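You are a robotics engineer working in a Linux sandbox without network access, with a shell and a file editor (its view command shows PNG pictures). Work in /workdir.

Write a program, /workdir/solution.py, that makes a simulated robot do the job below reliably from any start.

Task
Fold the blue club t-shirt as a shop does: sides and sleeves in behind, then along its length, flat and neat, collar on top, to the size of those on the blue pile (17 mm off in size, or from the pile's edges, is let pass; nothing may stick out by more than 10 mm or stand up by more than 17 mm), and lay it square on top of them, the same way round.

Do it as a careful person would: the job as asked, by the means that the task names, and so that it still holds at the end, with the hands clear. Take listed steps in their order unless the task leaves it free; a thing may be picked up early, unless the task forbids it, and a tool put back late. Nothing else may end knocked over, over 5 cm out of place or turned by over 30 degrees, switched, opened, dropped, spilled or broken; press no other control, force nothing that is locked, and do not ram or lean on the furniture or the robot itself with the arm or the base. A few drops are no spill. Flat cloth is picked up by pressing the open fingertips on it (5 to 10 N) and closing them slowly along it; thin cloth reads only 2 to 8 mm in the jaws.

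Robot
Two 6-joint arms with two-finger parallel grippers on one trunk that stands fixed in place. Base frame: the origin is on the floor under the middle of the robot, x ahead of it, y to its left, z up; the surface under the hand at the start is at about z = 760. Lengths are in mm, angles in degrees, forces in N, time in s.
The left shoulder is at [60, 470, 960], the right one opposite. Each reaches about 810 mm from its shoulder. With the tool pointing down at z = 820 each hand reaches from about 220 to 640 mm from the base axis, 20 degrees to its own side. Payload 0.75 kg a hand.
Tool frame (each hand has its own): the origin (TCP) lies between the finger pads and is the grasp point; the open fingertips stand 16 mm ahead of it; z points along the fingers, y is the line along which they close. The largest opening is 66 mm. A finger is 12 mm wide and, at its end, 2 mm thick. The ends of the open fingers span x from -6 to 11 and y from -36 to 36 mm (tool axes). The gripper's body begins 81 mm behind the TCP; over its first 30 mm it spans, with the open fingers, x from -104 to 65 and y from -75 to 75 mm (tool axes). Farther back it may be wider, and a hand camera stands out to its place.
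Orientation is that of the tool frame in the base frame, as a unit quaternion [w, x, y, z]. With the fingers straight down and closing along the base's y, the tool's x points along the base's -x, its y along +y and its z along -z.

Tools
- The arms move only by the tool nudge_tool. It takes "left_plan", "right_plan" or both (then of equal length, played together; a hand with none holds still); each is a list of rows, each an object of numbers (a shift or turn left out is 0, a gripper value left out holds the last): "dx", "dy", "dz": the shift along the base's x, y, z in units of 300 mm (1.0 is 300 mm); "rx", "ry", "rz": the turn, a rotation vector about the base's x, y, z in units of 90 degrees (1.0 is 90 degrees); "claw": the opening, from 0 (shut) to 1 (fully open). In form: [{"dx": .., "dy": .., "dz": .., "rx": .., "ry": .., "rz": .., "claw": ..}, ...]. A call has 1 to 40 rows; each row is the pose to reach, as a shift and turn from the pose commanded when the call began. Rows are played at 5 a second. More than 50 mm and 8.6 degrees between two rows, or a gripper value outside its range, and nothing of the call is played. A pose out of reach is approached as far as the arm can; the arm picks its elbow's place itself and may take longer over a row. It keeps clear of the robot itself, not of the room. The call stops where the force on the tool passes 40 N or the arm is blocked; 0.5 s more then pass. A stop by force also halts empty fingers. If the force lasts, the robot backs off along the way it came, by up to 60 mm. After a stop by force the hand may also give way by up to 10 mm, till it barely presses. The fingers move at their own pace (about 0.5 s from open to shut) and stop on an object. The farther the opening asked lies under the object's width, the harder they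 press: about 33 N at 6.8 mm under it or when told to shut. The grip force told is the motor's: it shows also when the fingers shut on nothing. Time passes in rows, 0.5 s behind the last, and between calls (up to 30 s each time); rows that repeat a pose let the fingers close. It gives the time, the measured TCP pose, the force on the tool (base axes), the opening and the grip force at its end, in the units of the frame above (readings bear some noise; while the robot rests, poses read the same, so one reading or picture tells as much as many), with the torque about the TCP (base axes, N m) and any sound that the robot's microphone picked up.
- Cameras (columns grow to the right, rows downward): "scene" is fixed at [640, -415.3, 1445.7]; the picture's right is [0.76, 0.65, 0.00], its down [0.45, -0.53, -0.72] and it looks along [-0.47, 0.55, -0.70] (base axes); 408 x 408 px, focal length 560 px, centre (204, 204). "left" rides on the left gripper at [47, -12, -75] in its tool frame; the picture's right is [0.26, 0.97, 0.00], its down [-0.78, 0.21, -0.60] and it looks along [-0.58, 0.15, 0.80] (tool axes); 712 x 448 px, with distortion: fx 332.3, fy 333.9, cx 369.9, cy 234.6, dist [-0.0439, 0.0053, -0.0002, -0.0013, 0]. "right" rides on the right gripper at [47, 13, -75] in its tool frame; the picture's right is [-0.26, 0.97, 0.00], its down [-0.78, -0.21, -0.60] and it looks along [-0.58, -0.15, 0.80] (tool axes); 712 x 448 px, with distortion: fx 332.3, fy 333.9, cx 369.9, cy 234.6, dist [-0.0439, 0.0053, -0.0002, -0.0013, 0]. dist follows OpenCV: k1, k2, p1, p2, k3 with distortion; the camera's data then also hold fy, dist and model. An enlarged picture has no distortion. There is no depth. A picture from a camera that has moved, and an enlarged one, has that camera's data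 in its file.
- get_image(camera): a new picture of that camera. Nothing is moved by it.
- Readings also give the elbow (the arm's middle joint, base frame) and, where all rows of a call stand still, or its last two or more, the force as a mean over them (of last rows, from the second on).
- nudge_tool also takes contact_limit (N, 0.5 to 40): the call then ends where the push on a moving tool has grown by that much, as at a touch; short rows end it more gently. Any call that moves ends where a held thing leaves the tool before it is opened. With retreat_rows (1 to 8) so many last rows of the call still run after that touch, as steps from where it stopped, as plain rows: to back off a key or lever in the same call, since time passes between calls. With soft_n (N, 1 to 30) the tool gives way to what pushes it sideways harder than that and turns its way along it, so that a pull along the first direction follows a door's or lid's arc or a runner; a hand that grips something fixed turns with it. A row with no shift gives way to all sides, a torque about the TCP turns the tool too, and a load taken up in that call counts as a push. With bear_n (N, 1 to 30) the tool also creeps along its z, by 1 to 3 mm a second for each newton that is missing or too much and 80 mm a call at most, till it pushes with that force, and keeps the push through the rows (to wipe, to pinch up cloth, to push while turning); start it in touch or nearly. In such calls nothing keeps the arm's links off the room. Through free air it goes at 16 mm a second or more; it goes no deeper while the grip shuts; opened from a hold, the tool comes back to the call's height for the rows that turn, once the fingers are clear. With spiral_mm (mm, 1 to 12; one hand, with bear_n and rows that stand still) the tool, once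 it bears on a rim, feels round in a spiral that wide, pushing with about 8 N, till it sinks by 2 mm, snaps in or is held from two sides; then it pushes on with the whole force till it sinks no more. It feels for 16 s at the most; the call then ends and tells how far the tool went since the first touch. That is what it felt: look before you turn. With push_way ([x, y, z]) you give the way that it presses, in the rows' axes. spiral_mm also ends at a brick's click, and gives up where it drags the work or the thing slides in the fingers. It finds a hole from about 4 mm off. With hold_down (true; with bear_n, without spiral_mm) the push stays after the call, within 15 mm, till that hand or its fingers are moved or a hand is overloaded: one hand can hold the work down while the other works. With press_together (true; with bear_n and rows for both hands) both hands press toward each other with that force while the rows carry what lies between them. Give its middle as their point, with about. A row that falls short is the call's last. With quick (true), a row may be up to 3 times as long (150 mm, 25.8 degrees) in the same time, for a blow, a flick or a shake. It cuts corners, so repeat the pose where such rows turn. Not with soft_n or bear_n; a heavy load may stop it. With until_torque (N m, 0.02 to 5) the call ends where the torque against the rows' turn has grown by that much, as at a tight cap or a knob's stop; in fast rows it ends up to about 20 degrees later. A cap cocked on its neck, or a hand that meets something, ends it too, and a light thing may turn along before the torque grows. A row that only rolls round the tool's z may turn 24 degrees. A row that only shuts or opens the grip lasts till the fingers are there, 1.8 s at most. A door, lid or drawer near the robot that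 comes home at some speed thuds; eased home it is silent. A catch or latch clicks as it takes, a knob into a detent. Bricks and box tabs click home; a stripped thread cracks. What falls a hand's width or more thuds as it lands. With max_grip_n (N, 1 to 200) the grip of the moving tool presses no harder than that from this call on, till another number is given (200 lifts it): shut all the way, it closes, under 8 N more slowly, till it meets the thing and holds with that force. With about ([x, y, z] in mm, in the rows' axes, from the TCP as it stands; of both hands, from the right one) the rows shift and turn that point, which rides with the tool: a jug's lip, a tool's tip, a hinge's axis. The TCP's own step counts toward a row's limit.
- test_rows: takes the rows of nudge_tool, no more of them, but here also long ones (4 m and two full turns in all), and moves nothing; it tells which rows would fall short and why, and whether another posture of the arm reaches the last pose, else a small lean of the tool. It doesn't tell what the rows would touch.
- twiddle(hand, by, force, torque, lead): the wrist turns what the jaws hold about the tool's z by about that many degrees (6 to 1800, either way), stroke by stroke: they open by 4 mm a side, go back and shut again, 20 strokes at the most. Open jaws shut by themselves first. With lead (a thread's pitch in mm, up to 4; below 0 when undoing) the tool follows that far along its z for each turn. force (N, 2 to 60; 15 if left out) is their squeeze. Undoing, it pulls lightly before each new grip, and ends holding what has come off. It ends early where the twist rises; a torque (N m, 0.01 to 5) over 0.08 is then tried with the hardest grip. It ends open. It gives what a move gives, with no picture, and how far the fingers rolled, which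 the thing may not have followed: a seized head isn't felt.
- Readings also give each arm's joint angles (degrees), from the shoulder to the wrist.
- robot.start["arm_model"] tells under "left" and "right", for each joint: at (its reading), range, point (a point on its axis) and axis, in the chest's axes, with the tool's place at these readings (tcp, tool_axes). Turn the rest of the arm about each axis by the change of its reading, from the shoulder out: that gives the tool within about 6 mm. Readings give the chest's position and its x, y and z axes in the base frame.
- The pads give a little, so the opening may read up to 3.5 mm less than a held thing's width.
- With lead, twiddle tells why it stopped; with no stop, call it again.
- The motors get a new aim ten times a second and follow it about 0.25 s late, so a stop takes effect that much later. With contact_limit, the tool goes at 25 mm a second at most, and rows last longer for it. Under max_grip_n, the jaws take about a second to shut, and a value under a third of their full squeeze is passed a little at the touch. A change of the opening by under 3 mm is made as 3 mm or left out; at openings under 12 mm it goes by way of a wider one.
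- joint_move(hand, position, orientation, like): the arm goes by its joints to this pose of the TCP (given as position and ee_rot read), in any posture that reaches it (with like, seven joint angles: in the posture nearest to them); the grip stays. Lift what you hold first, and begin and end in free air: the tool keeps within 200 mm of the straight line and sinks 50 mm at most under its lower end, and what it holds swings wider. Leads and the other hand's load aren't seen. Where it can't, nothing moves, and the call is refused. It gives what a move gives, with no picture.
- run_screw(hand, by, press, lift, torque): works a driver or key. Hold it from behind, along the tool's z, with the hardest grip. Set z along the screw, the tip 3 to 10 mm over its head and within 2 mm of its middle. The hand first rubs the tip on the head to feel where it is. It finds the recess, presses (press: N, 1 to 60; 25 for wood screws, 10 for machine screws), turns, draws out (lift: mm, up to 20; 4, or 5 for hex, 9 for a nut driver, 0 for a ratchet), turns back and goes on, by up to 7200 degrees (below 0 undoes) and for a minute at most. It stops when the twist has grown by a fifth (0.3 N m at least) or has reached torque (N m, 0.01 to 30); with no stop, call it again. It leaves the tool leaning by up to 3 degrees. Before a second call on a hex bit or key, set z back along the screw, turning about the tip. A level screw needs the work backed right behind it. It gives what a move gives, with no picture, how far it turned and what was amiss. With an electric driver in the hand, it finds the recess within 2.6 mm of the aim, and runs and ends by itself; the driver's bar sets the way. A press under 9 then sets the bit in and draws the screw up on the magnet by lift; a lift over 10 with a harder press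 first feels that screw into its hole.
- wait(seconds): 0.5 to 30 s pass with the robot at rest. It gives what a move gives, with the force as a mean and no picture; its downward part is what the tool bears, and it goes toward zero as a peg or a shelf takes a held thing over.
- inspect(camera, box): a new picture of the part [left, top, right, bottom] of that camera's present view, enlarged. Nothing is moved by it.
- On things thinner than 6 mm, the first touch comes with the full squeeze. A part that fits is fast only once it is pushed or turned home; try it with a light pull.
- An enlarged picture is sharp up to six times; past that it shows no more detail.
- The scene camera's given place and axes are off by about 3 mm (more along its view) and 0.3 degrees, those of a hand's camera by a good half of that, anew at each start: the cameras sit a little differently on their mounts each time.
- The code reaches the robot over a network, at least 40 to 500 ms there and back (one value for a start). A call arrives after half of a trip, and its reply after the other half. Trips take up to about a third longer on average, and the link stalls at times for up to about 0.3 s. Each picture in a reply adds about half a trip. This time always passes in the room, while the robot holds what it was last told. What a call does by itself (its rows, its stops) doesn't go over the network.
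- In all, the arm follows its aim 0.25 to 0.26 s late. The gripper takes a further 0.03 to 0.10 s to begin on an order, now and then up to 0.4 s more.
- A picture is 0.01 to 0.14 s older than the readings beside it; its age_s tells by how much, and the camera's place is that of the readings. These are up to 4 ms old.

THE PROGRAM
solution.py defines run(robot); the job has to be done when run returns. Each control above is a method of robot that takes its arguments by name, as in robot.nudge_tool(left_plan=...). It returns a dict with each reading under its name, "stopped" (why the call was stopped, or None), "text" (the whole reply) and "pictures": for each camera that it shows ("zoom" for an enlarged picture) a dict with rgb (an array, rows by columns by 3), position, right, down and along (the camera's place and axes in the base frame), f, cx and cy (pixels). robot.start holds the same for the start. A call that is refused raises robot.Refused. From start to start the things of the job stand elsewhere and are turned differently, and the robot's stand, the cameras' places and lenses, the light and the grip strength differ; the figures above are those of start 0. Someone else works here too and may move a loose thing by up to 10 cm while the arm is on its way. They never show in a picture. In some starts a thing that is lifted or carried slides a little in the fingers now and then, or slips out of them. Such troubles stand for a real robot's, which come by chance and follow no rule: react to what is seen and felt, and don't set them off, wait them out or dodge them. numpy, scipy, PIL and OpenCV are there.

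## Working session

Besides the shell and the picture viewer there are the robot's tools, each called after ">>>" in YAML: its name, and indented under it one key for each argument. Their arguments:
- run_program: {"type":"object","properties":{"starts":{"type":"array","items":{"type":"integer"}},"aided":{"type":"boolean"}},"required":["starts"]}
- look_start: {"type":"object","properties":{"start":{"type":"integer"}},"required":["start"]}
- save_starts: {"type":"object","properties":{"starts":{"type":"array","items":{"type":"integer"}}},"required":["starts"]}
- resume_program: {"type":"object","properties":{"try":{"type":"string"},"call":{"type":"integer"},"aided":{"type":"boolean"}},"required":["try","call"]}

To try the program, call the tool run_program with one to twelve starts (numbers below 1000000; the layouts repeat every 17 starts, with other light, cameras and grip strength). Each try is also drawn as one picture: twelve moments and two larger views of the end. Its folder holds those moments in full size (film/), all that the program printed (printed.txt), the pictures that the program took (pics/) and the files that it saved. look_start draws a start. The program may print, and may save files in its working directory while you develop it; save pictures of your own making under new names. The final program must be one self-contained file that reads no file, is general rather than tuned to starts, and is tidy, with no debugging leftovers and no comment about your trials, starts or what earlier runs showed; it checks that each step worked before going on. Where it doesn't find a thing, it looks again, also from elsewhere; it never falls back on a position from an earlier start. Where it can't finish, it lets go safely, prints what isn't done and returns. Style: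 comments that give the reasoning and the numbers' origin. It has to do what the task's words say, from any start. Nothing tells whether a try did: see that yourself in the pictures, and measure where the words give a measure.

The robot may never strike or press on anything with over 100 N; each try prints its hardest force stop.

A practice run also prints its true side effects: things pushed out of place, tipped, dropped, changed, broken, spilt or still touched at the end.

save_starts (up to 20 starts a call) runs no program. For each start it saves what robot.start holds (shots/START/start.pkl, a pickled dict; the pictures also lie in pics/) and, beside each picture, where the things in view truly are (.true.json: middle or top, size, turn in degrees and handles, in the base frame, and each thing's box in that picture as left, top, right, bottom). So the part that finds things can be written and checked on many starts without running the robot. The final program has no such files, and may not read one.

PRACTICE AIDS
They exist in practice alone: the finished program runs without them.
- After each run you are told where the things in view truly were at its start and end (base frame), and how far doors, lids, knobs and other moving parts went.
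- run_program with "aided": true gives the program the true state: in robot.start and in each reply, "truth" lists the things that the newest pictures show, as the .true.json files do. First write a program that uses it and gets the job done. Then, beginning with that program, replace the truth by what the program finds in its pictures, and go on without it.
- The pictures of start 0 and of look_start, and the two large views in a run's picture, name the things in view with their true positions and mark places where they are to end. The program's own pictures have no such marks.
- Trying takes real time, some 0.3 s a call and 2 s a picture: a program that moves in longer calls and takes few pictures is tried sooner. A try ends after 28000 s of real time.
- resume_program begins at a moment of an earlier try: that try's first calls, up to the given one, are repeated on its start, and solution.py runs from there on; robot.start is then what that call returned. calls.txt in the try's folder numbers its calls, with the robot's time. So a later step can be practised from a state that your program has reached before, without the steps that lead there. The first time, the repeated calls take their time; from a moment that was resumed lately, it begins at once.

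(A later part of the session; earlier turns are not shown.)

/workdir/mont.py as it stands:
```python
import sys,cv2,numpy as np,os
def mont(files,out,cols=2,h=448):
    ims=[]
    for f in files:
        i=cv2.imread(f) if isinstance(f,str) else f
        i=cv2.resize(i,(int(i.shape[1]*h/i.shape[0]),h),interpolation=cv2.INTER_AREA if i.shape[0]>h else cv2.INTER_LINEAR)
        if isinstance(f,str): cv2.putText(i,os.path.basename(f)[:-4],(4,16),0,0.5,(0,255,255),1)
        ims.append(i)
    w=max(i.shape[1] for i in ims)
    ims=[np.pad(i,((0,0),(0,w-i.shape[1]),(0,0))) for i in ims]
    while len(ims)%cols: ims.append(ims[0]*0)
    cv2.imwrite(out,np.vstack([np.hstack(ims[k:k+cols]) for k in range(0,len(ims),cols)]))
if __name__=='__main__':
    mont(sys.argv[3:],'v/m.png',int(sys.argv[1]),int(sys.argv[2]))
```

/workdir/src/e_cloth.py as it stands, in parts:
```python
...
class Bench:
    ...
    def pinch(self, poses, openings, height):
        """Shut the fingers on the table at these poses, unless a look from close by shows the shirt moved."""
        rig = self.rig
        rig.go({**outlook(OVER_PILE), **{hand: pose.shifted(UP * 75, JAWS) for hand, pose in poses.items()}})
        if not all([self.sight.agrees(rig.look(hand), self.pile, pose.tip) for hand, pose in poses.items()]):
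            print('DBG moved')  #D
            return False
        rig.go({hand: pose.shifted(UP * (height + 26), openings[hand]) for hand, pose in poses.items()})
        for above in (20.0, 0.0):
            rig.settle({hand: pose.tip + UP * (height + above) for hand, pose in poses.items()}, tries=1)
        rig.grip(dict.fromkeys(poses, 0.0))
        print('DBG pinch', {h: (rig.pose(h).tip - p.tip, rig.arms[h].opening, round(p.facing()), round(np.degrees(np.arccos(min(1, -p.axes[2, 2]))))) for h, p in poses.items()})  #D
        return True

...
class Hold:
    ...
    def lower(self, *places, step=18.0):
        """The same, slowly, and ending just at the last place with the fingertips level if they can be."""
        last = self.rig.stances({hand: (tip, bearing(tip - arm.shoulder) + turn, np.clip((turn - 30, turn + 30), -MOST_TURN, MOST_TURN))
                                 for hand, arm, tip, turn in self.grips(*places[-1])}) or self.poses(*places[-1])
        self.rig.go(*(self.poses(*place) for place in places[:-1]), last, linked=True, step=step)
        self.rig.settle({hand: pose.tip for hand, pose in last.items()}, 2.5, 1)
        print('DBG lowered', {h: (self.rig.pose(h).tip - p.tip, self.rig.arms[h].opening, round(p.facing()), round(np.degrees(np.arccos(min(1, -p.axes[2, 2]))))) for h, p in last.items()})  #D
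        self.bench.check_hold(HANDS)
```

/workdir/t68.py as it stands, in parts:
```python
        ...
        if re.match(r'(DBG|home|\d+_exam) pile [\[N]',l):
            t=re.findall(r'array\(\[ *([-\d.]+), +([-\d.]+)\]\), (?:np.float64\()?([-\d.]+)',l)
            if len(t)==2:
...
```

View /workdir/v/m.png

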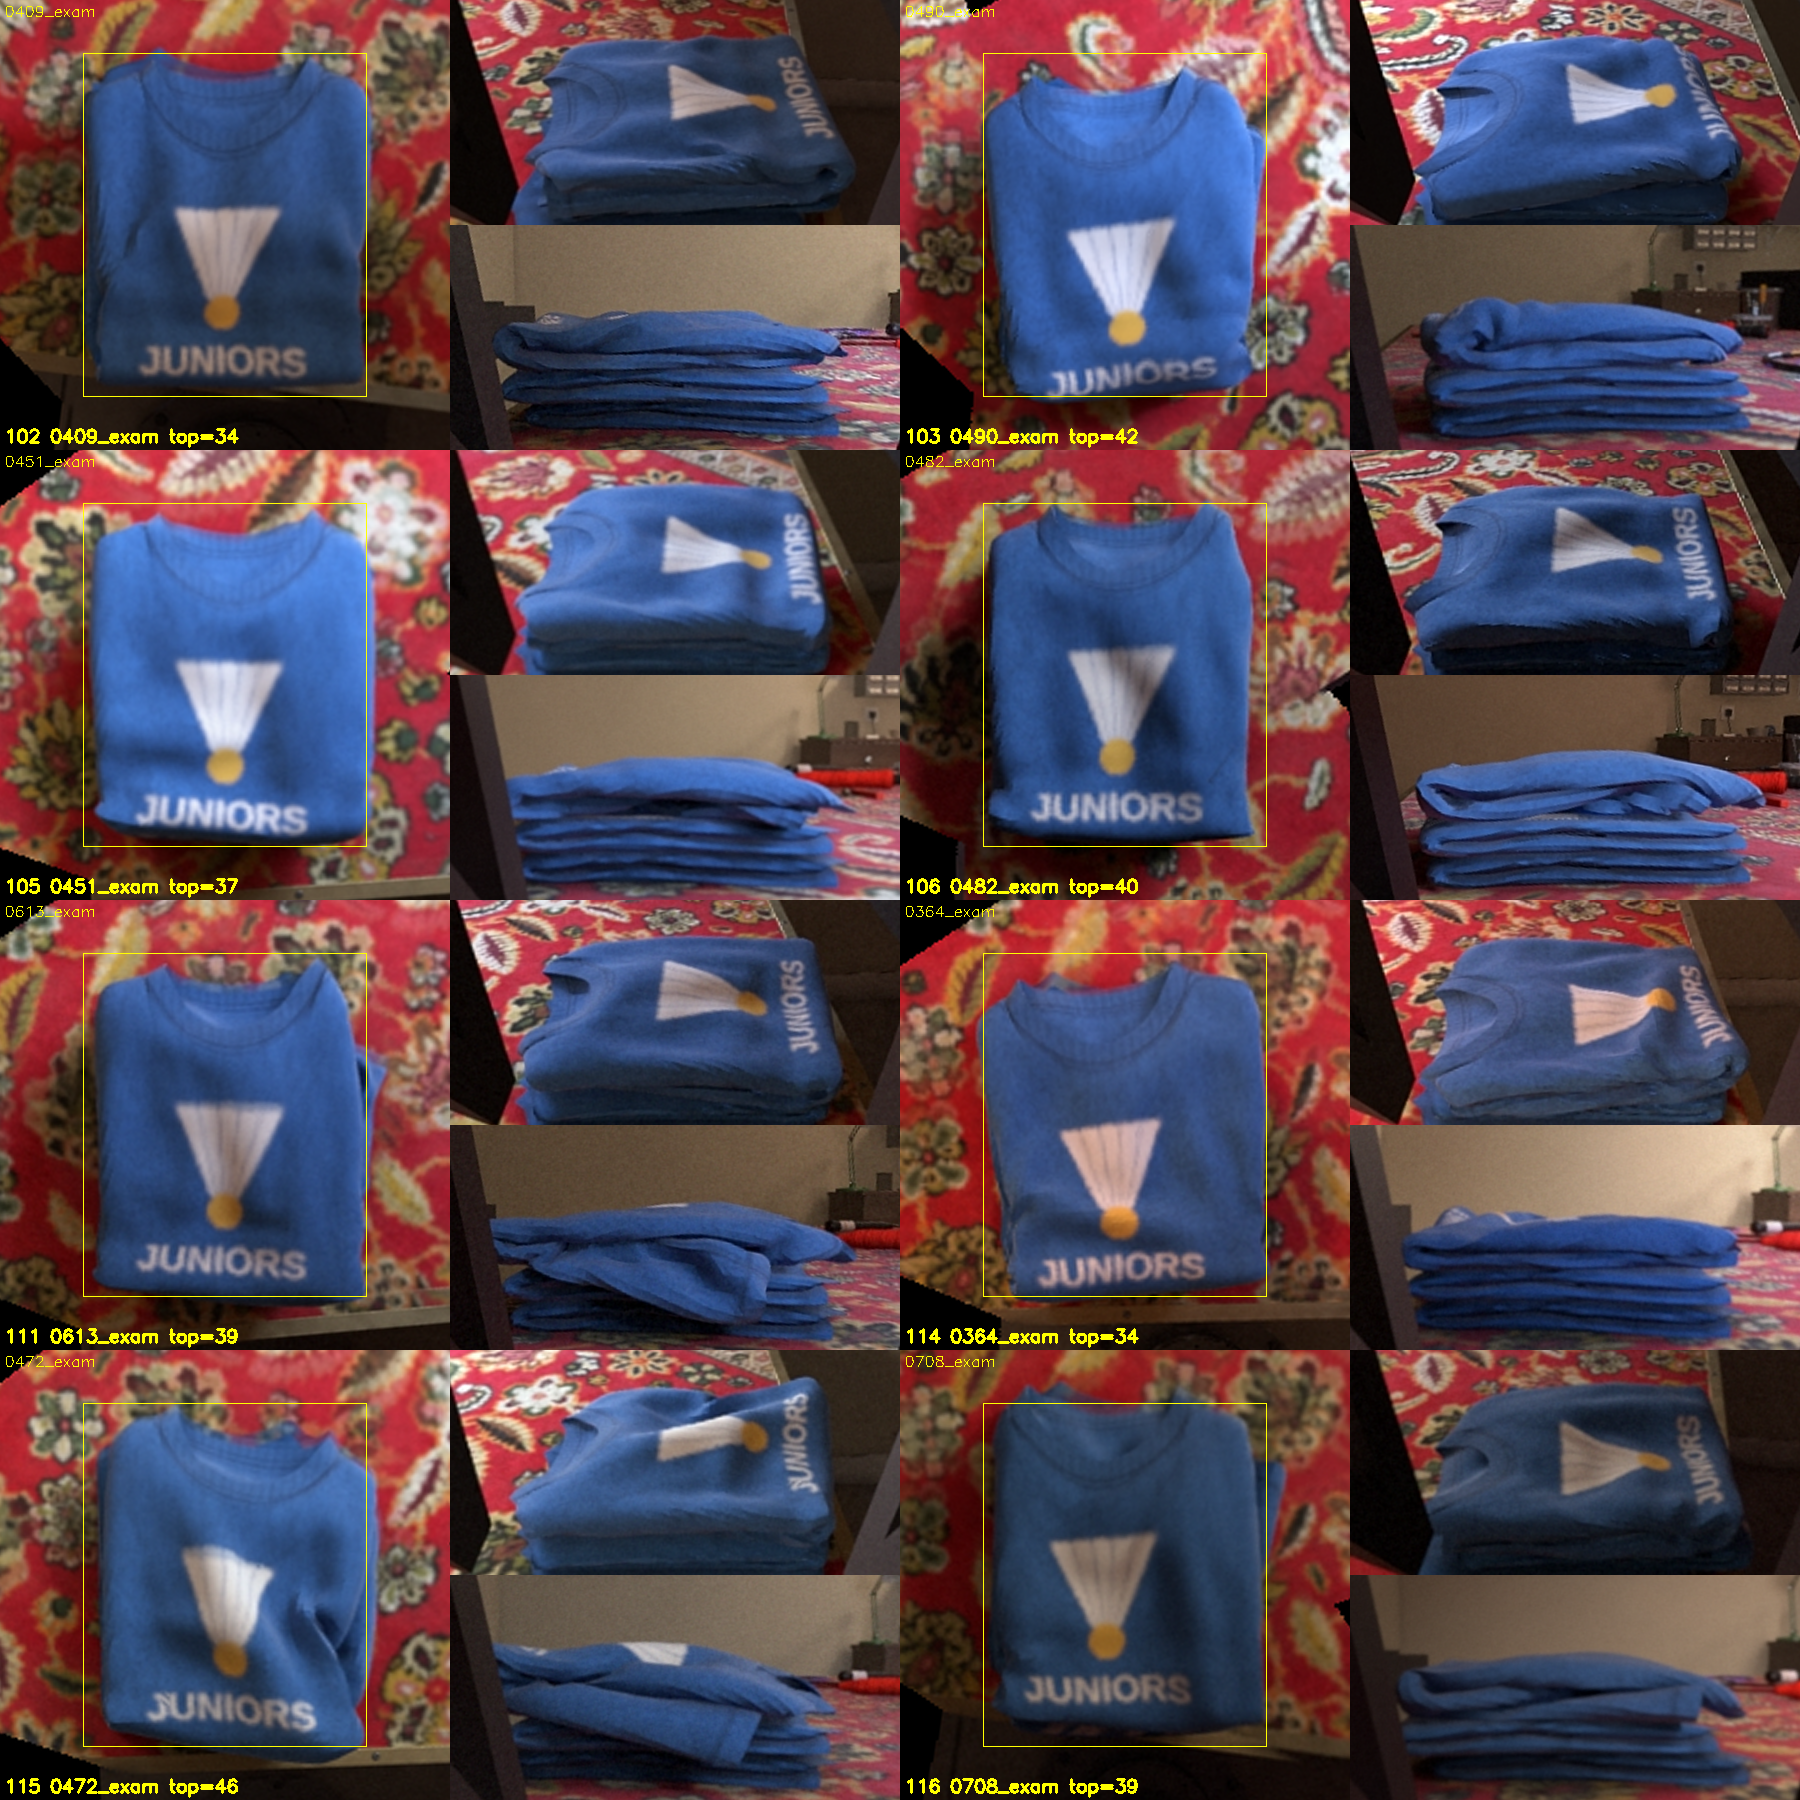

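```bash
cd /workdir && python3 crop.py '*_turn' 059 -20 420 -480 110 0.72 4 102@0776 106@0207 107@0333 107@0435 107@0570 109@0761 114@0668 114@0792 117@0406 102@0202 111@0437 110@0746; for s in 102:0776 106:0207 107:0333 107:0435 107:0570 109:0761 114:0668 114:0792 117:0406 102:0202 111:0437 110:0746 103:0298 109:0428 116:0487 117:0498 106:0309 105:0697 115:0179 110:0418; do f=runs/059_start${s%:*}/log.txt; n=$(grep -n "^${s#*:}_turn truth" $f | cut -d: -f1); echo "$s $(head -$n $f | grep 'DBG side hold' | tail -1 | cut -c14-) | $(head -$n $f | grep 'DBG pinch' | tail -1| sed 's/array//g; s/np.float64//g; s/[(){}]//g; s/DBG pinch//') | $(head -$n $f | grep 'DBG lowered' | tail -1 | sed 's/array//g; s/np.float64//g; s/[(){}]//g; s/DBG lowered//')" | tr -s ' ' | sed "s/'left'/L/g; s/'right'/R/g"; done
```

```text
102:0776 [107.4 342.5] [113.4 179.5] [ 12. 287.1] lying 268 True | L: [ 1.3, -1.8, 11.4], 3.1, -87, 44, R: [-3.2, 1.7, 2. ], 3.9, -57, 0 | L: [-3.3, -3.5, 1.9], 2.7, -85, 0, R: [-6.2, -0.9, -2.5], 3.9, -55, 0
106:0207 [ 22.9 343.7] [145.6 184.2] [ 12. 364.] lying 318 True | L: [ 0.5, -3. , 4.8], 3.1, -42, 0, R: [0.8, 1.3, 2.5], 4.3, -7, 0 | L: [ 0.5, -1.4, -0.6], 2.6, -90, 0, R: [-5.1, -2.1, -2.7], 3.8, -55, 0
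107:0333 [103.1 344. ] [105.2 183.6] [ 12. 292.9] lying 278 True | L: [-2.5, -2.8, 5.1], 3.1, -82, 12, R: [ 0.9, 0.1, -0.2], 3.9, -48, 0 | L: [-3. , -2. , 0.6], 2.7, -90, 0, R: [-5.5, -1.8, -2. ], 3.9, -56, 0
107:0435 [ 74.2 343.9] [177.7 184. ] [ 12. 321.7] lying 273 True | L: [ 2.7, -2.6, 5.6], 2.3, -87, 20, R: [1.2, 0.2, 0.1], 3.9, -52, 0 | L: [ 0.1, -1. , -0.1], 2.3, -90, 0, R: [-6.2, -1.6, -3. ], 3.5, -56, 0
107:0570 [ 17.2 342.6] [133.5 181.7] [ 12. 364.] lying 305 True | L: [ 0.6, -1.1, 2.7], 3.1, -55, 0, R: [-1.6, 0.6, -0.3], 3.9, -21, 0 | L: [ 0.5, -0.8, -1.6], 2.7, -90, 0, R: [-4.4, -2.4, -2.4], 3.9, -55, 0
109:0761 [123. 345.1] [100.7 184.4] [ 12. 274.1] lying 277 True | L: [-1.6, -5.2, 9.4], 3.4, -83, 28, R: [ 1.8, -0.9, 1.7], 3.4, -48, 0 | L: [-0.2, -1.5, 2.4], 3.4, -91, 0, R: [-4.5, -1.5, -2.6], 3.4, -56, 0
114:0668 [110.2 345. ] [151.2 180.8] [ 12. 286.7] lying 279 True | L: [ 1.6, -4.3, 7.8], 2.9, -71, 28, R: [-1.8, -1.2, 0.8], 3.9, -47, 0 | L: [ 0.3, -0.7, 0.3], 2.8, -80, 0, R: [-6.8, -2.6, -3.5], 3.6, -56, 0
114:0792 [ 20.1 344.8] [127.4 182.1] [ 12. 364.] lying 316 True | L: [ 0.7, -2.9, 4.2], 2.8, -44, 0, R: [ 0.2, -1. , 2.3], 3.8, -9, 16 | L: [ 0.1, 0.4, -0.9], 2.7, -90, 0, R: [-5.1, -2.3, -1.3], 3.6, -55, 0
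117:0406 [ 4.6 345.1] [140.7 184.3] [ 12. 364.] lying 315 True | L: [-0.9, 1.5, 0.1], 1.5, -45, 0, R: [1.9, 0.3, 5.7], 3.9, -5, 28 | L: [ 0.8, -0.2, 0.4], 1.3, -90, 4, R: [-3.8, -1.2, -2.4], 3.7, -50, 0
102:0202 [ 22.6 342.9] [123.3 183.2] [ 12. 364.] lying 314 True | L: [-3.2, -1.9, 5.1], 2.9, -46, 0, R: [-0.4, 1.1, 0.5], 3.7, -11, 16 | L: [-0.2, 0.2, -0.9], 2.4, -90, 0, R: [-6.3, -2.3, -2.5], 3.7, -55, 0
111:0437 [ 14. 343.6] [116.6 185.1] [ 12. 364.] lying 269 True | L: [-2.1, -2.4, 3.8], 2.3, -91, 24, R: [2.3, 0.4, 4.2], 3.4, -57, 0 | L: [ 0.7, -0.8, -0.3], 2.3, -90, 0, R: [-5.2, -1.3, -2.2], 3.4, -55, 0
110:0746 [ 8.1 344.8] [158.2 183.8] [ 12. 364.] lying 273 True | L: [-0. , -0.6, 1.4], 4.0, -87, 20, R: [ 1.1, -0.8, 4. ], 4.0, -52, 0 | L: [ 0.4, -0. , 0.4], 4.0, -90, 0, R: [-4.2, -2. , -2.1], 4.0, -55, 0
103:0298 [ 17.2 344.3] [127.1 184.3] [ 12. 364.] lying 262 True | L: [ 2.2, -0.4, 5.1], 2.3, -93, 28, R: [ 1.5, -0.5, 1.7], 3.9, -64, 0 | L: [-0.6, 0.8, 0.7], 2.3, -86, 0, R: [-4.1, -0.9, -2.5], 3.9, -55, 0
109:0428 [ 21. 345.] [107.6 182.6] [ 12. 364.] lying 268 True | L: [ 1. , -2.2, 6.6], 3.1, -92, 12, R: [-0.1, -0.9, 2.2], 3.9, -57, 0 | L: [-0.8, 1.2, 0.3], 2.9, -90, 0, R: [-5.6, -2.7, -2.7], 3.9, -56, 0
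116:0487 [ 21. 345.4] [123.6 182. ] [ 12. 364.] lying 268 True | L: [ 1.9, -1.2, 3.6], 2.4, -92, 28, R: [-0.7, -1.3, 1. ], 4.0, -58, 0 | L: [ 0.6, -1.1, 0.5], 2.4, -90, 0, R: [-4.8, -1.8, -2.1], 4.0, -56, 0
117:0498 [ 1.9 344.3] [149.4 184.6] [ 12. 364.] lying 266 True | L: [ 1.5, -0.5, 5.8], 2.4, -54, 44, R: [ 1.9, -0.4, 4.1], 3.7, -59, 16 | L: [-0.1, 2. , 1.1], 2.3, -50, 4, R: [-4.7, -2.2, -2. ], 3.7, -55, 0
106:0309 [ 8.6 343.9] [150.7 182.6] [ 12. 364.] lying 269 True | L: [-2.8, -5.5, 8.5], 2.4, -86, 36, R: [-0.1, 0.1, 1.9], 3.6, -56, 0 | L: [-0.1, -1.5, 0.8], 2.4, -86, 0, R: [-5.6, -1.4, -2.2], 3.6, -55, 0
105:0697 [ 8.4 344.7] [135.3 182.7] [ 12. 364.] lying 312 True | L: [ 0.3, -1.4, 3.3], 2.4, -48, 0, R: [ 0.4, -0.5, 2.5], 4.6, -14, 0 | L: [ 0.5, -0.7, -1. ], 2.4, -90, 0, R: [-5.3, -1.9, -3. ], 4.2, -55, 0
115:0179 [ -0.4 345. ] [113.7 186.8] [ 12. 364.] lying 312 True | L: [1.1, 2.1, 1.4], 2.4, -48, 0, R: [3.6, 2. , 5.5], 4.1, -13, 32 | L: [ 0.3, 1.7, -1.2], 2.4, -90, 4, R: [-5.2, -1.7, -2.3], 3.8, -55, 0
110:0418 [ 3.1 343.5] [132.4 182.5] [ 12. 364.] lying 314 True | L: [-0.6, -1.1, 1.6], 2.8, -46, 0, R: [-0.6, 0.2, 3.5], 4.3, -11, 4 | L: [ 1. , -0.8, -0.2], 2.5, -90, 0, R: [-4.1, -0.8, -2.1], 4.0, -55, 0
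```

View /workdir/v/m.png

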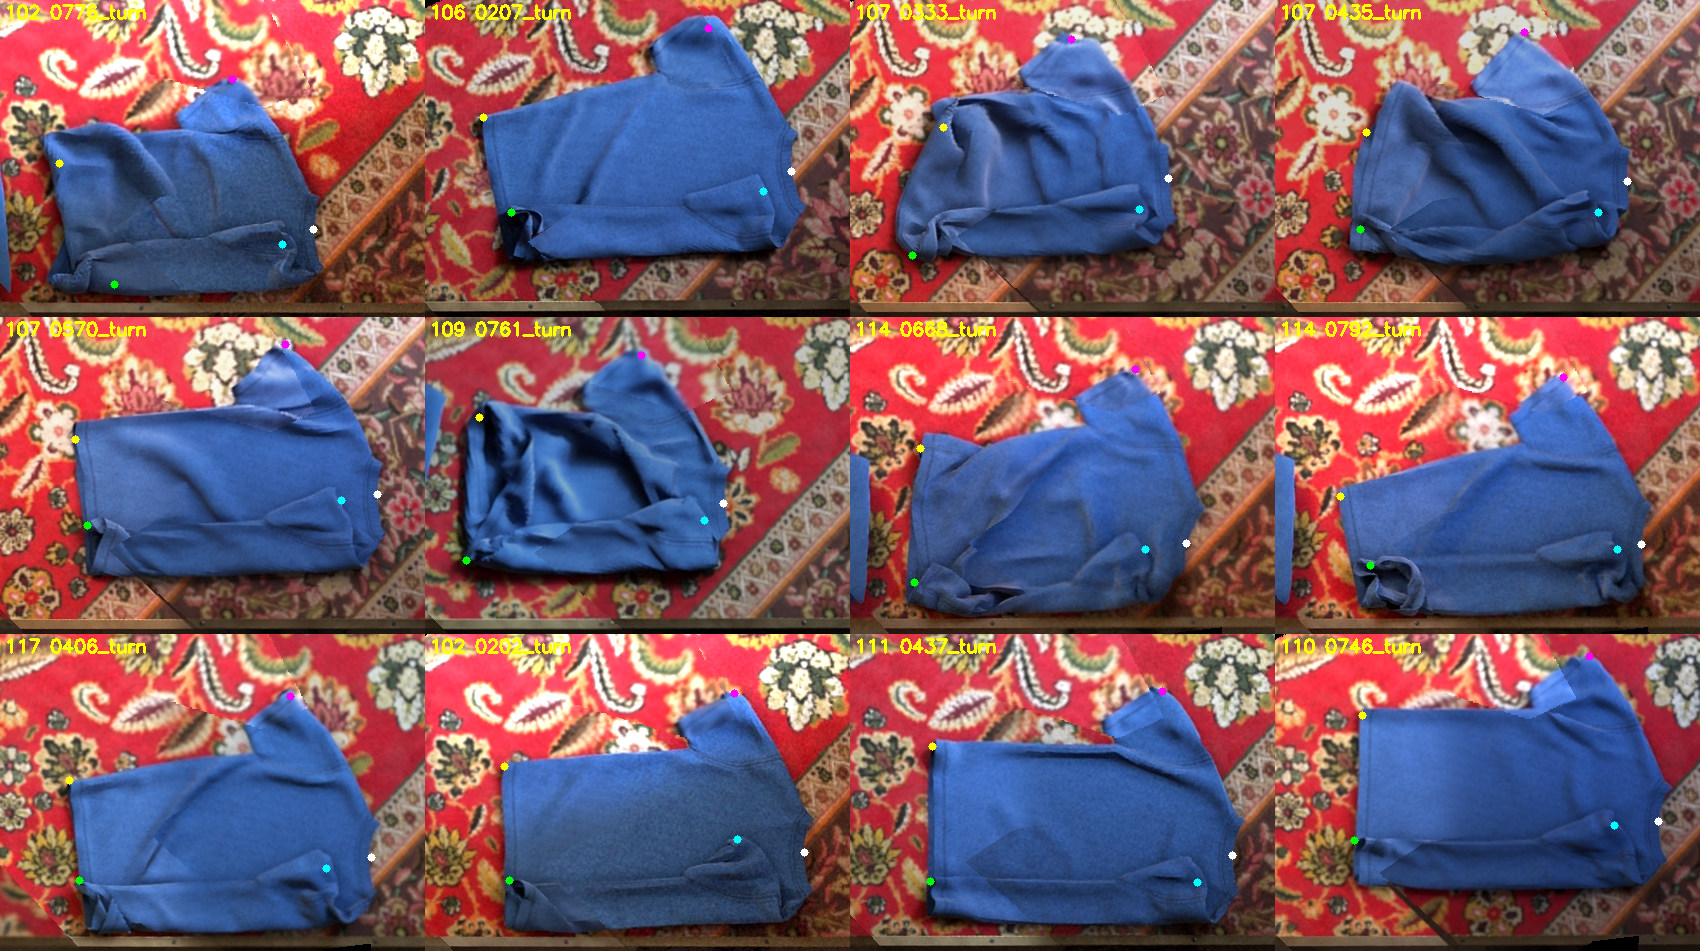

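```bash
cd /workdir && python3 crop.py '*_turn' 059 -40 460 -520 130 0.66 4 102@0726 107@0281 107@0382 109@0713 114@0622 109@0381 111@0384 116@0435 103@0203 103@0246 110@0648 117@0277 102@0822 109@0807 106@0259 117@0451; cp v/m.png v/m1.png; sed -n '/^TROUBLE t=490/,$p' runs/059_start103/log.txt | grep -v '^state' | cut -c1-210 | head -60
```

```text
TROUBLE t=490 Botched('the shirt stands up by 21 mm')
   #199 t=493.5 real=2 n=1  l:[419.9, 428.1, 1009.5] w=40.0 F=[-1.5, -2.2, 1.3] r:[380.7, -293.4, 1182.7] w=40.0 F=[-3.1, -1.0, -2.2] 
   #200 t=494.8 real=1 n=3  l:[420.2, 425.8, 1104.7] w=40.0 F=[-8.2, 0.0, -5.7] r:[379.7, -293.8, 1273.0] w=40.0 F=[-6.3, -2.3, -8.5] 
   #201 t=498.0 real=3 n=12  l:[294.7, 398.1, 1206.2] w=64.0 F=[-0.2, 0.9, -5.6] r:[379.7, -297.5, 1179.4] w=64.0 F=[-0.1, 1.1, 2.2] 
   #202 t=501.4 real=3 n=13  l:[328.7, 191.4, 1198.4] w=64.0 F=[-7.5, 6.9, -10.0] r:[348.0, -436.8, 1215.1] w=64.0 F=[6.6, 2.4, 4.9] 
   #205 t=506.8 real=4 n=13  l:[292.5, 395.7, 1202.5] w=64.0 F=[5.1, -1.8, 6.8] r:[379.1, -298.4, 1181.5] w=64.0 F=[-7.1, -4.4, -6.7] 
0506_trouble truth [[525.0, 203.0, 803.0], [511.0, 121.0, 809.0], [460.0, 184.0, 809.0], [469.0, 170.0, 834.0], [534.0, 168.0, 803.0]] top 844.0 open 0.26
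DBG side 3.1 1 False 224
fold near: the shirt is not in view
TROUBLE t=506 Trouble('the shirt is not in view')
   #208 t=512.5 real=3 n=1  l:[291.8, 397.3, 1202.2] w=40.0 F=[5.6, -3.1, 6.6] r:[379.4, -297.9, 1182.1] w=40.0 F=[-5.6, -2.9, -4.1] 
   #209 t=514.0 real=1 n=4  l:[283.8, 399.7, 1297.5] w=40.0 F=[0.1, 0.1, -4.6] r:[377.6, -296.9, 1268.5] w=40.0 F=[-0.4, 0.5, -3.3] 
   #210 t=515.3 real=1 n=4  l:[296.1, 396.1, 1198.7] w=66.0 F=[1.7, -0.2, 3.4] r:[377.5, -297.1, 1181.1] w=66.0 F=[-0.6, -0.4, 3.5] 
   #211 t=518.7 real=2 n=13  l:[328.0, 192.5, 1197.7] w=66.0 F=[-7.0, 7.3, -10.1] r:[347.8, -437.5, 1216.2] w=66.0 F=[7.7, 3.3, 6.6] 
   #214 t=524.1 real=3 n=13  l:[291.2, 397.0, 1200.4] w=66.0 F=[6.0, -2.8, 6.0] r:[378.2, -298.7, 1180.2] w=66.0 F=[-7.6, -4.4, -8.2] 
0524_trouble truth [[525.0, 203.0, 803.0], [511.0, 121.0, 809.0], [460.0, 184.0, 809.0], [469.0, 170.0, 834.0], [534.0, 168.0, 803.0]] top 844.0 open 0.26
   #217 t=530.2 real=4 n=13  l:[296.1, 397.0, 1198.8] w=66.0 F=[-4.4, 1.1, -3.5] r:[464.6, 103.9, 885.8] w=66.0 F=[-9.3, -12.8, 0.0] 
   #219 t=532.6 real=9 n=1  r:[469.6, 109.4, 850.2] w=42.1 F=[0.0, -0.7, 2.9] 
   #220 t=533.8 real=10 n=2  r:[470.1, 112.1, 841.3] w=41.9 F=[-11.0, -14.1, 1.2] 
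   #221 t=534.7 real=9 n=2  r:[472.5, 115.4, 833.4] w=42.1 F=[-9.4, -14.5, 6.5] 
   #222 t=540.3 real=64 n=1  r:[473.8, 116.6, 832.6] w=1.6 F=[4.1, 4.8, 4.9] 
DBG pinch {'right': (array([ 1.8,  4.4, 10.6]), 1.6, 55, 40)}
   #223 t=544.3 real=36 n=17  r:[388.7, 11.5, 1299.7] w=1.0 F=[-1.6, -5.0, -8.2] 
   #224 t=549.2 real=42 n=19  r:[407.4, -502.4, 799.4] w=0.0 F=[1.0, 0.1, -0.6] stopped in row 19 (right hand): the held thing left the tool; the commanded pose is now the measured one
open up: a move was stopped: stopped in row 19 (right hand): the held thing left the tool; the commanded pose is now the measured one
TROUBLE t=549 Trouble('a move was stopped: stopped in row 19 (right hand): the held thing left the tool; the commanded pose is now the measured one')
   #225 t=550.2 real=2 n=1  l:[297.2, 397.1, 1199.4] w=40.0 F=[2.0, -0.4, 2.7] r:[407.4, -502.0, 799.4] w=40.0 F=[1.3, 0.6, 1.6] 
   #226 t=551.4 real=1 n=3  l:[290.2, 399.1, 1292.2] w=40.0 F=[0.1, 1.9, -4.5] r:[408.2, -500.9, 888.5] w=40.0 F=[-0.1, -0.2, -4.0] 
   #227 t=553.8 real=2 n=9  l:[293.8, 396.0, 1196.6] w=65.8 F=[0.1, -1.0, 4.6] r:[384.7, -296.4, 1177.6] w=66.0 F=[-7.2, -3.5, -6.1] 
   #228 t=557.2 real=2 n=13  l:[326.7, 191.9, 1196.7] w=65.8 F=[-8.7, 8.2, -9.6] r:[350.1, -436.2, 1213.7] w=66.0 F=[6.8, 2.9, 8.1] 
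0557_trouble truth [[294.0, -44.0, 762.0], [357.0, -187.0, 763.0], [373.0, -283.0, 767.0], [451.0, -174.0, 766.0], [387.0, -370.0, 762.0]] top 819.0 open 0.31
   #231 t=561.5 real=2 n=9  l:[290.6, 397.7, 1199.9] w=65.8 F=[5.1, -2.2, 5.8] r:[391.8, -419.5, 853.4] w=66.0 F=[0.7, 0.4, 2.9] 
   #233 t=563.4 real=3 n=2  r:[392.5, -419.3, 805.1] w=41.9 F=[1.2, -1.0, 2.7] 
   #234 t=564.3 real=4 n=2  r:[395.1, -418.5, 797.4] w=41.9 F=[-5.7, -1.9, 2.6] 
   #235 t=565.3 real=5 n=2  r:[398.2, -417.4, 780.5] w=41.9 F=[-6.0, -1.5, 1.4] 
   #236 t=570.8 real=41 n=1  r:[399.3, -415.7, 780.4] w=5.2 F=[-3.0, -1.4, 3.0] 
DBG pinch {'right': (array([0.5, 2. , 2. ]), 5.2, 88, 0)}
   #237 t=575.7 real=36 n=21  r:[386.7, 12.0, 1307.9] w=4.9 F=[-6.5, -11.8, -11.6] 
   #238 t=580.1 real=35 n=19  r:[415.0, -502.0, 797.6] w=4.9 F=[-6.1, 1.7, 3.1] 
   #239 t=581.0 real=6 n=1  r:[415.9, -503.9, 797.4] w=29.9 F=[-5.5, 0.7, 0.9] 
   #240 t=582.2 real=6 n=3  r:[418.2, -503.9, 888.3] w=29.9 F=[-0.1, -1.3, -4.3] 
   #241 t=585.8 real=5 n=14  l:[328.7, 190.2, 1196.4] w=65.8 F=[-7.8, 8.3, -9.5] r:[352.3, -435.0, 1210.4] w=65.8 F=[-6.8, -1.7, -7.8] 
0585_line truth [[452.0, -122.0, 764.0], [364.0, -186.0, 783.0], [382.0, -396.0, 786.0], [440.0, -364.0, 761.0], [397.0, -476.0, 781.0]] top 821.0 open 0.38
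0585_off truth [[452.0, -122.0, 764.0], [364.0, -186.0, 783.0], [382.0, -396.0, 786.0], [440.0, -364.0, 761.0], [397.0, -476.0, 781.0]] top 821.0 open 0.38
   #244 t=590.3 real=2 n=9  l:[361.0, 138.2, 1095.8] w=65.8 F=[-4.2, 4.4, -1.0] 
   #246 t=593.9 real=2 n=11  l:[398.4, 229.8, 1122.2] w=65.8 F=[10.9, -9.9, 6.8] 
DBG pile score 0.79
DBG pile [430.4 157.3   2.2] [(array([436., 157.]), 2.0, 0, 791.0), (array([445., 157.]), -2.0, 0, 770.0)]
   #248 t=597.3 real=2 n=4  l:[324.1, 194.1, 1198.7] w=65.8 F=[-0.4, 0.1, -4.4] r:[350.3, -434.8, 1212.1] w=65.8 F=[7.3, 2.8, 6.6] 
DBG side 4.0 1 False 339
DBG flank 76 [0.7 0.7]
   #251 t=603.8 real=4 n=10  l:[293.3, 398.7, 1202.6] w=65.8 F=[5.0, -1.8, 6.5] r:[446.1, -586.3, 852.7] w=65.8 F=[-7.3, 1.2, 2.4] 
   #253 t=605.6 real=1 n=2  r:[442.6, -584.8, 801.9] w=41.9 F=[1.0, -0.4, 3.8] 
   #254 t=606.5 real=1 n=2  r:[447.3, -586.2, 797.1] w=41.9 F=[-7.0, 1.8, 2.0] 
   #255 t=607.7 real=1 n=2  r:[448.1, -586.2, 777.7] w=41.9 F=[-7.8, 2.7, 2.6] 
   #256 t=608.7 real=1 n=1  r:[448.3, -586.3, 777.6] w=0.0 F=[-5.2, 1.8, 2.1] 
DBG pinch {'right': (array([-2.2,  1.2, -1.1]), 0.0, 72, 0)}
   #257 t=609.6 real=0 n=1  r:[448.4, -586.5, 777.6] w=41.6 F=[-6.5, 1.8, 1.6] 
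   #258 t=610.8 real=1 n=3  r:[452.5, -585.7, 864.6] w=41.6 F=[0.9, -0.4, -4.5] 
   #259 t=613.5 real=1 n=10  l:[326.5, 192.1, 1197.8] w=65.8 F=[-6.8, 7.7, -9.1] r:[356.1, -437.2, 1212.2] w=63.7 F=[-6.2, -2.2, -7.1] 
```

View /workdir/v/m1.png

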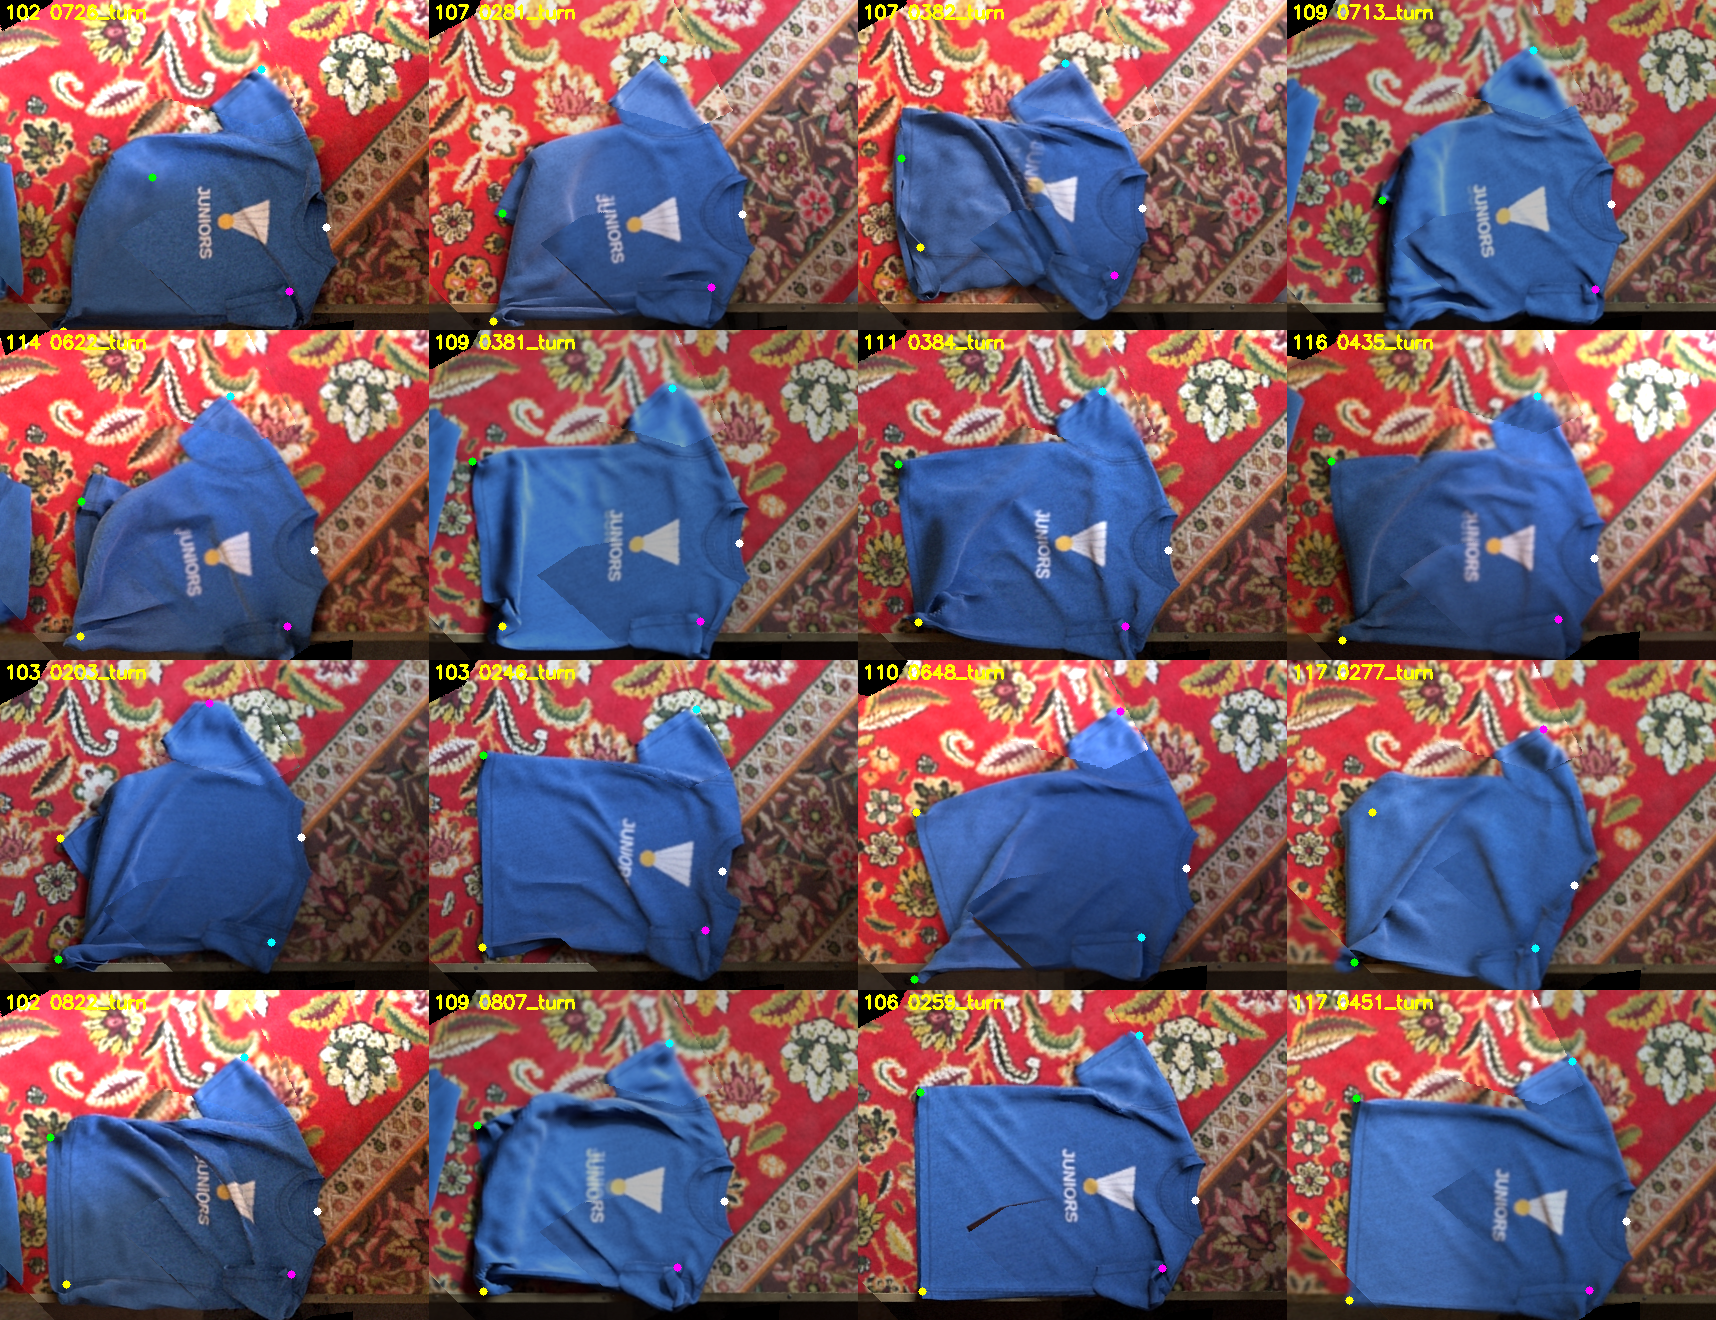

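```bash
cd /workdir && python3 mont.py 3 640 runs/059_start103/{0506_trouble,0585_off,0668_trouble}.png runs/059_start106/{0499_trouble,0542_off,0584_trouble}.png; sed -n '/^TROUBLE t=482/,/0638_off truth/p' runs/059_start106/log.txt | grep -v '^state' | cut -c1-190 | sed -n '7,32p'; echo; grep -B3 -A4 -E "force|stopped" runs/059_start102/log.txt runs/059_start115/log.txt | cut -d/ -f2- | cut -c1-330
```

```text
0499_trouble truth [[510.0, 174.0, 806.0], [494.0, 120.0, 810.0], [460.0, 185.0, 812.0], [476.0, 168.0, 825.0], [525.0, 142.0, 803.0]] top 842.0 open 0.26
DBG side 13.0 1 False 253
DBG second 13.7 False 259
DBG T 15.0 180
   #197 t=511.9 real=7 n=13  l:[293.1, 401.3, 1193.7] w=65.5 F=[5.8, -2.8, 6.9] r:[450.2, 108.5, 881.1] w=64.1 F=[-5.9, -9.5, 1.5] 
   #199 t=514.2 real=7 n=1  r:[454.8, 108.4, 845.9] w=42.0 F=[-2.6, -3.2, 2.7] 
   #200 t=515.2 real=8 n=2  r:[455.0, 107.9, 840.3] w=42.0 F=[-12.3, -15.3, 2.4] 
   #201 t=516.2 real=9 n=2  r:[457.6, 110.8, 831.0] w=42.0 F=[-11.1, -15.1, 7.2] 
   #202 t=521.8 real=52 n=1  r:[459.6, 111.2, 831.2] w=1.0 F=[-8.0, -12.1, 5.6] 
DBG pinch {'right': (array([ 2.8,  1.9, 12.5]), 1.0, 56, 36)}
   #203 t=525.7 real=13 n=16  r:[389.2, 6.9, 1307.1] w=0.5 F=[-7.1, -13.0, -13.2] 
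   #204 t=530.2 real=3 n=19  r:[407.7, -504.2, 800.6] w=0.5 F=[-6.2, 0.9, 1.5] 
   #205 t=532.0 real=1 n=1  r:[408.0, -504.3, 800.5] w=29.5 F=[1.6, -0.9, 0.1] 
   #206 t=533.2 real=1 n=3  r:[407.0, -500.1, 893.9] w=29.5 F=[-1.0, 0.4, -6.1] 
   #207 t=536.8 real=3 n=14  l:[331.9, 194.0, 1190.1] w=65.5 F=[-6.3, 7.4, -9.5] r:[350.4, -438.2, 1212.5] w=66.0 F=[-7.0, -1.9, -8.4] 
   #210 t=542.1 real=3 n=14  l:[293.4, 401.4, 1197.4] w=65.5 F=[5.7, -1.4, 5.5] r:[376.2, -299.3, 1178.1] w=66.0 F=[-8.5, -5.4, -8.4] 
0542_off truth [[510.0, 174.0, 806.0], [494.0, 116.0, 807.0], [460.0, 185.0, 811.0], [476.0, 165.0, 821.0], [528.0, 141.0, 803.0]] top 839.0 open 0.26
   #213 t=546.4 real=3 n=7  l:[348.6, 143.3, 1084.9] w=65.5 F=[-8.3, 8.4, -7.0] 
   #215 t=550.3 real=3 n=11  l:[386.8, 232.8, 1119.5] w=65.5 F=[10.1, -9.2, 6.9] 
DBG pile score 0.74
DBG pile [426.1 157.5  -0.6] [(array([420., 154.]), -1.0, 0, 791.0), (array([430., 153.]), -3.0, 0, 770.0)]
   #217 t=555.6 real=4 n=13  l:[330.5, 194.9, 1194.0] w=65.5 F=[0.0, 1.1, -5.8] r:[347.9, -438.2, 1212.6] w=66.0 F=[7.8, 2.6, 6.7] 
   #220 t=561.0 real=3 n=13  l:[293.6, 402.4, 1197.3] w=65.5 F=[5.1, -2.1, 7.2] r:[375.0, -300.2, 1177.7] w=66.0 F=[-7.9, -4.8, -7.1] 
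DBG side 13.0 -1 False 279
fold near: the shirt is not in view
TROUBLE t=561 Trouble('the shirt is not in view')

059_start102/log.txt-   #325 t=834.8 real=1 n=4  l:[250.5, 186.0, 804.8] w=66.0 F=[0.1, -1.0, 3.1] 
059_start102/log.txt-DBG low False [251.2 190.1 788.1] 8.4 0.2
059_start102/log.txt-   #327 t=836.2 real=1 n=2  l:[256.7, 185.9, 787.3] w=66.0 F=[-2.9, 4.9, 4.2] left hand out of reach, approached as far as the arm can: row 2 (row 2: the arm would meet the robot's body; short by 3.0 mm and 0.0 degrees) [68.3, 20.0, 0.0, 126.7, -40.8, 36.4, 105.6]
059_start102/log.txt:   #328 t=838.4 real=1 n=13  l:[278.4, 190.6, 780.1] w=65.3 F=[-1.7, 2.4, 6.0] stops so far: 1, the hardest at 44 N | stopped in row 8 (left hand): the force on the tool passed its limit at 44 N (the readings are from after the stop); the commanded pose is now the measured one
059_start102/log.txt-DBG pushed 0.0 160.0 0.0 [406.2 200.1   5.5] done 0.0
059_start102/log.txt-   #329 t=839.9 real=1 n=4  l:[249.6, 186.8, 897.6] w=66.0 F=[-0.7, -0.4, -3.4] stops so far: 1, the hardest at 44 N
059_start102/log.txt-   #330 t=841.9 real=1 n=6  l:[338.2, 174.2, 1114.9] w=66.0 F=[-7.6, 6.8, -6.3] stops so far: 1, the hardest at 44 N
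059_start102/log.txt-   #332 t=845.7 real=3 n=11  l:[375.3, 271.2, 1119.2] w=66.0 F=[8.8, -7.6, 5.3] stops so far: 1, the hardest at 44 N
--
059_start115/log.txt-   #161 t=402.3 real=6 n=2  l:[344.7, -13.7, 806.6] w=42.5 F=[-1.6, 8.5, 4.6] r:[503.2, -16.5, 791.1] w=42.0 F=[-11.3, -13.4, 2.3] 
059_start115/log.txt-   #162 t=403.5 real=13 n=2  l:[344.4, -18.4, 800.3] w=42.5 F=[-2.0, 9.2, 4.4] r:[506.9, -12.1, 789.5] w=42.0 F=[-12.1, -13.3, 2.8] 
059_start115/log.txt-   #163 t=405.3 real=28 n=2  l:[344.4, -19.6, 793.4] w=43.9 F=[-8.1, 17.5, 17.7] r:[509.0, -9.4, 779.6] w=42.0 F=[-5.3, -6.8, 6.9] 
059_start115/log.txt:   #164 t=406.3 real=23 n=1  l:[344.9, -17.0, 793.9] w=36.5 F=[1.6, -2.8, 0.3] r:[510.8, -8.0, 780.9] w=14.9 F=[9.6, 12.9, 1.3] stops so far: 1, the hardest at 40 N | stopped in row 1 (left hand): the force on the tool passed its limit at 40 N (the readings are from after the stop); the commanded pose is now
059_start115/log.txt-DBG pinch {'left': (array([0.5, 2.4, 8.9]), 36.5, 9, 49), 'right': (array([ 5.5,  4.3, 10.3]), 14.9, 11, 21)}
059_start115/log.txt-   #165 t=407.4 real=19 n=1  l:[345.4, -15.4, 793.7] w=42.5 F=[-0.5, 2.0, 2.3] r:[509.6, -6.9, 779.8] w=41.8 F=[10.9, 14.5, -0.9] stops so far: 1, the hardest at 40 N
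059_start115/log.txt-   #166 t=409.1 real=21 n=4  l:[349.6, -3.6, 895.2] w=42.5 F=[0.3, -0.1, -3.8] r:[513.0, -6.2, 876.0] w=42.0 F=[0.7, 1.1, -3.7] stops so far: 1, the hardest at 40 N
059_start115/log.txt-   #167 t=413.8 real=4 n=19  l:[428.2, 202.2, 1205.8] w=66.0 F=[-7.8, 6.2, -7.2] r:[450.9, -409.5, 1207.6] w=63.8 F=[1.3, 0.5, -3.6] right hand out of reach, approached as far as the arm can: row 19 (row 19: joint 5 at its end (1 is at the shoulder); short by 31.0 mm and 5.0 degrees) | stops so far: 1, the h
```

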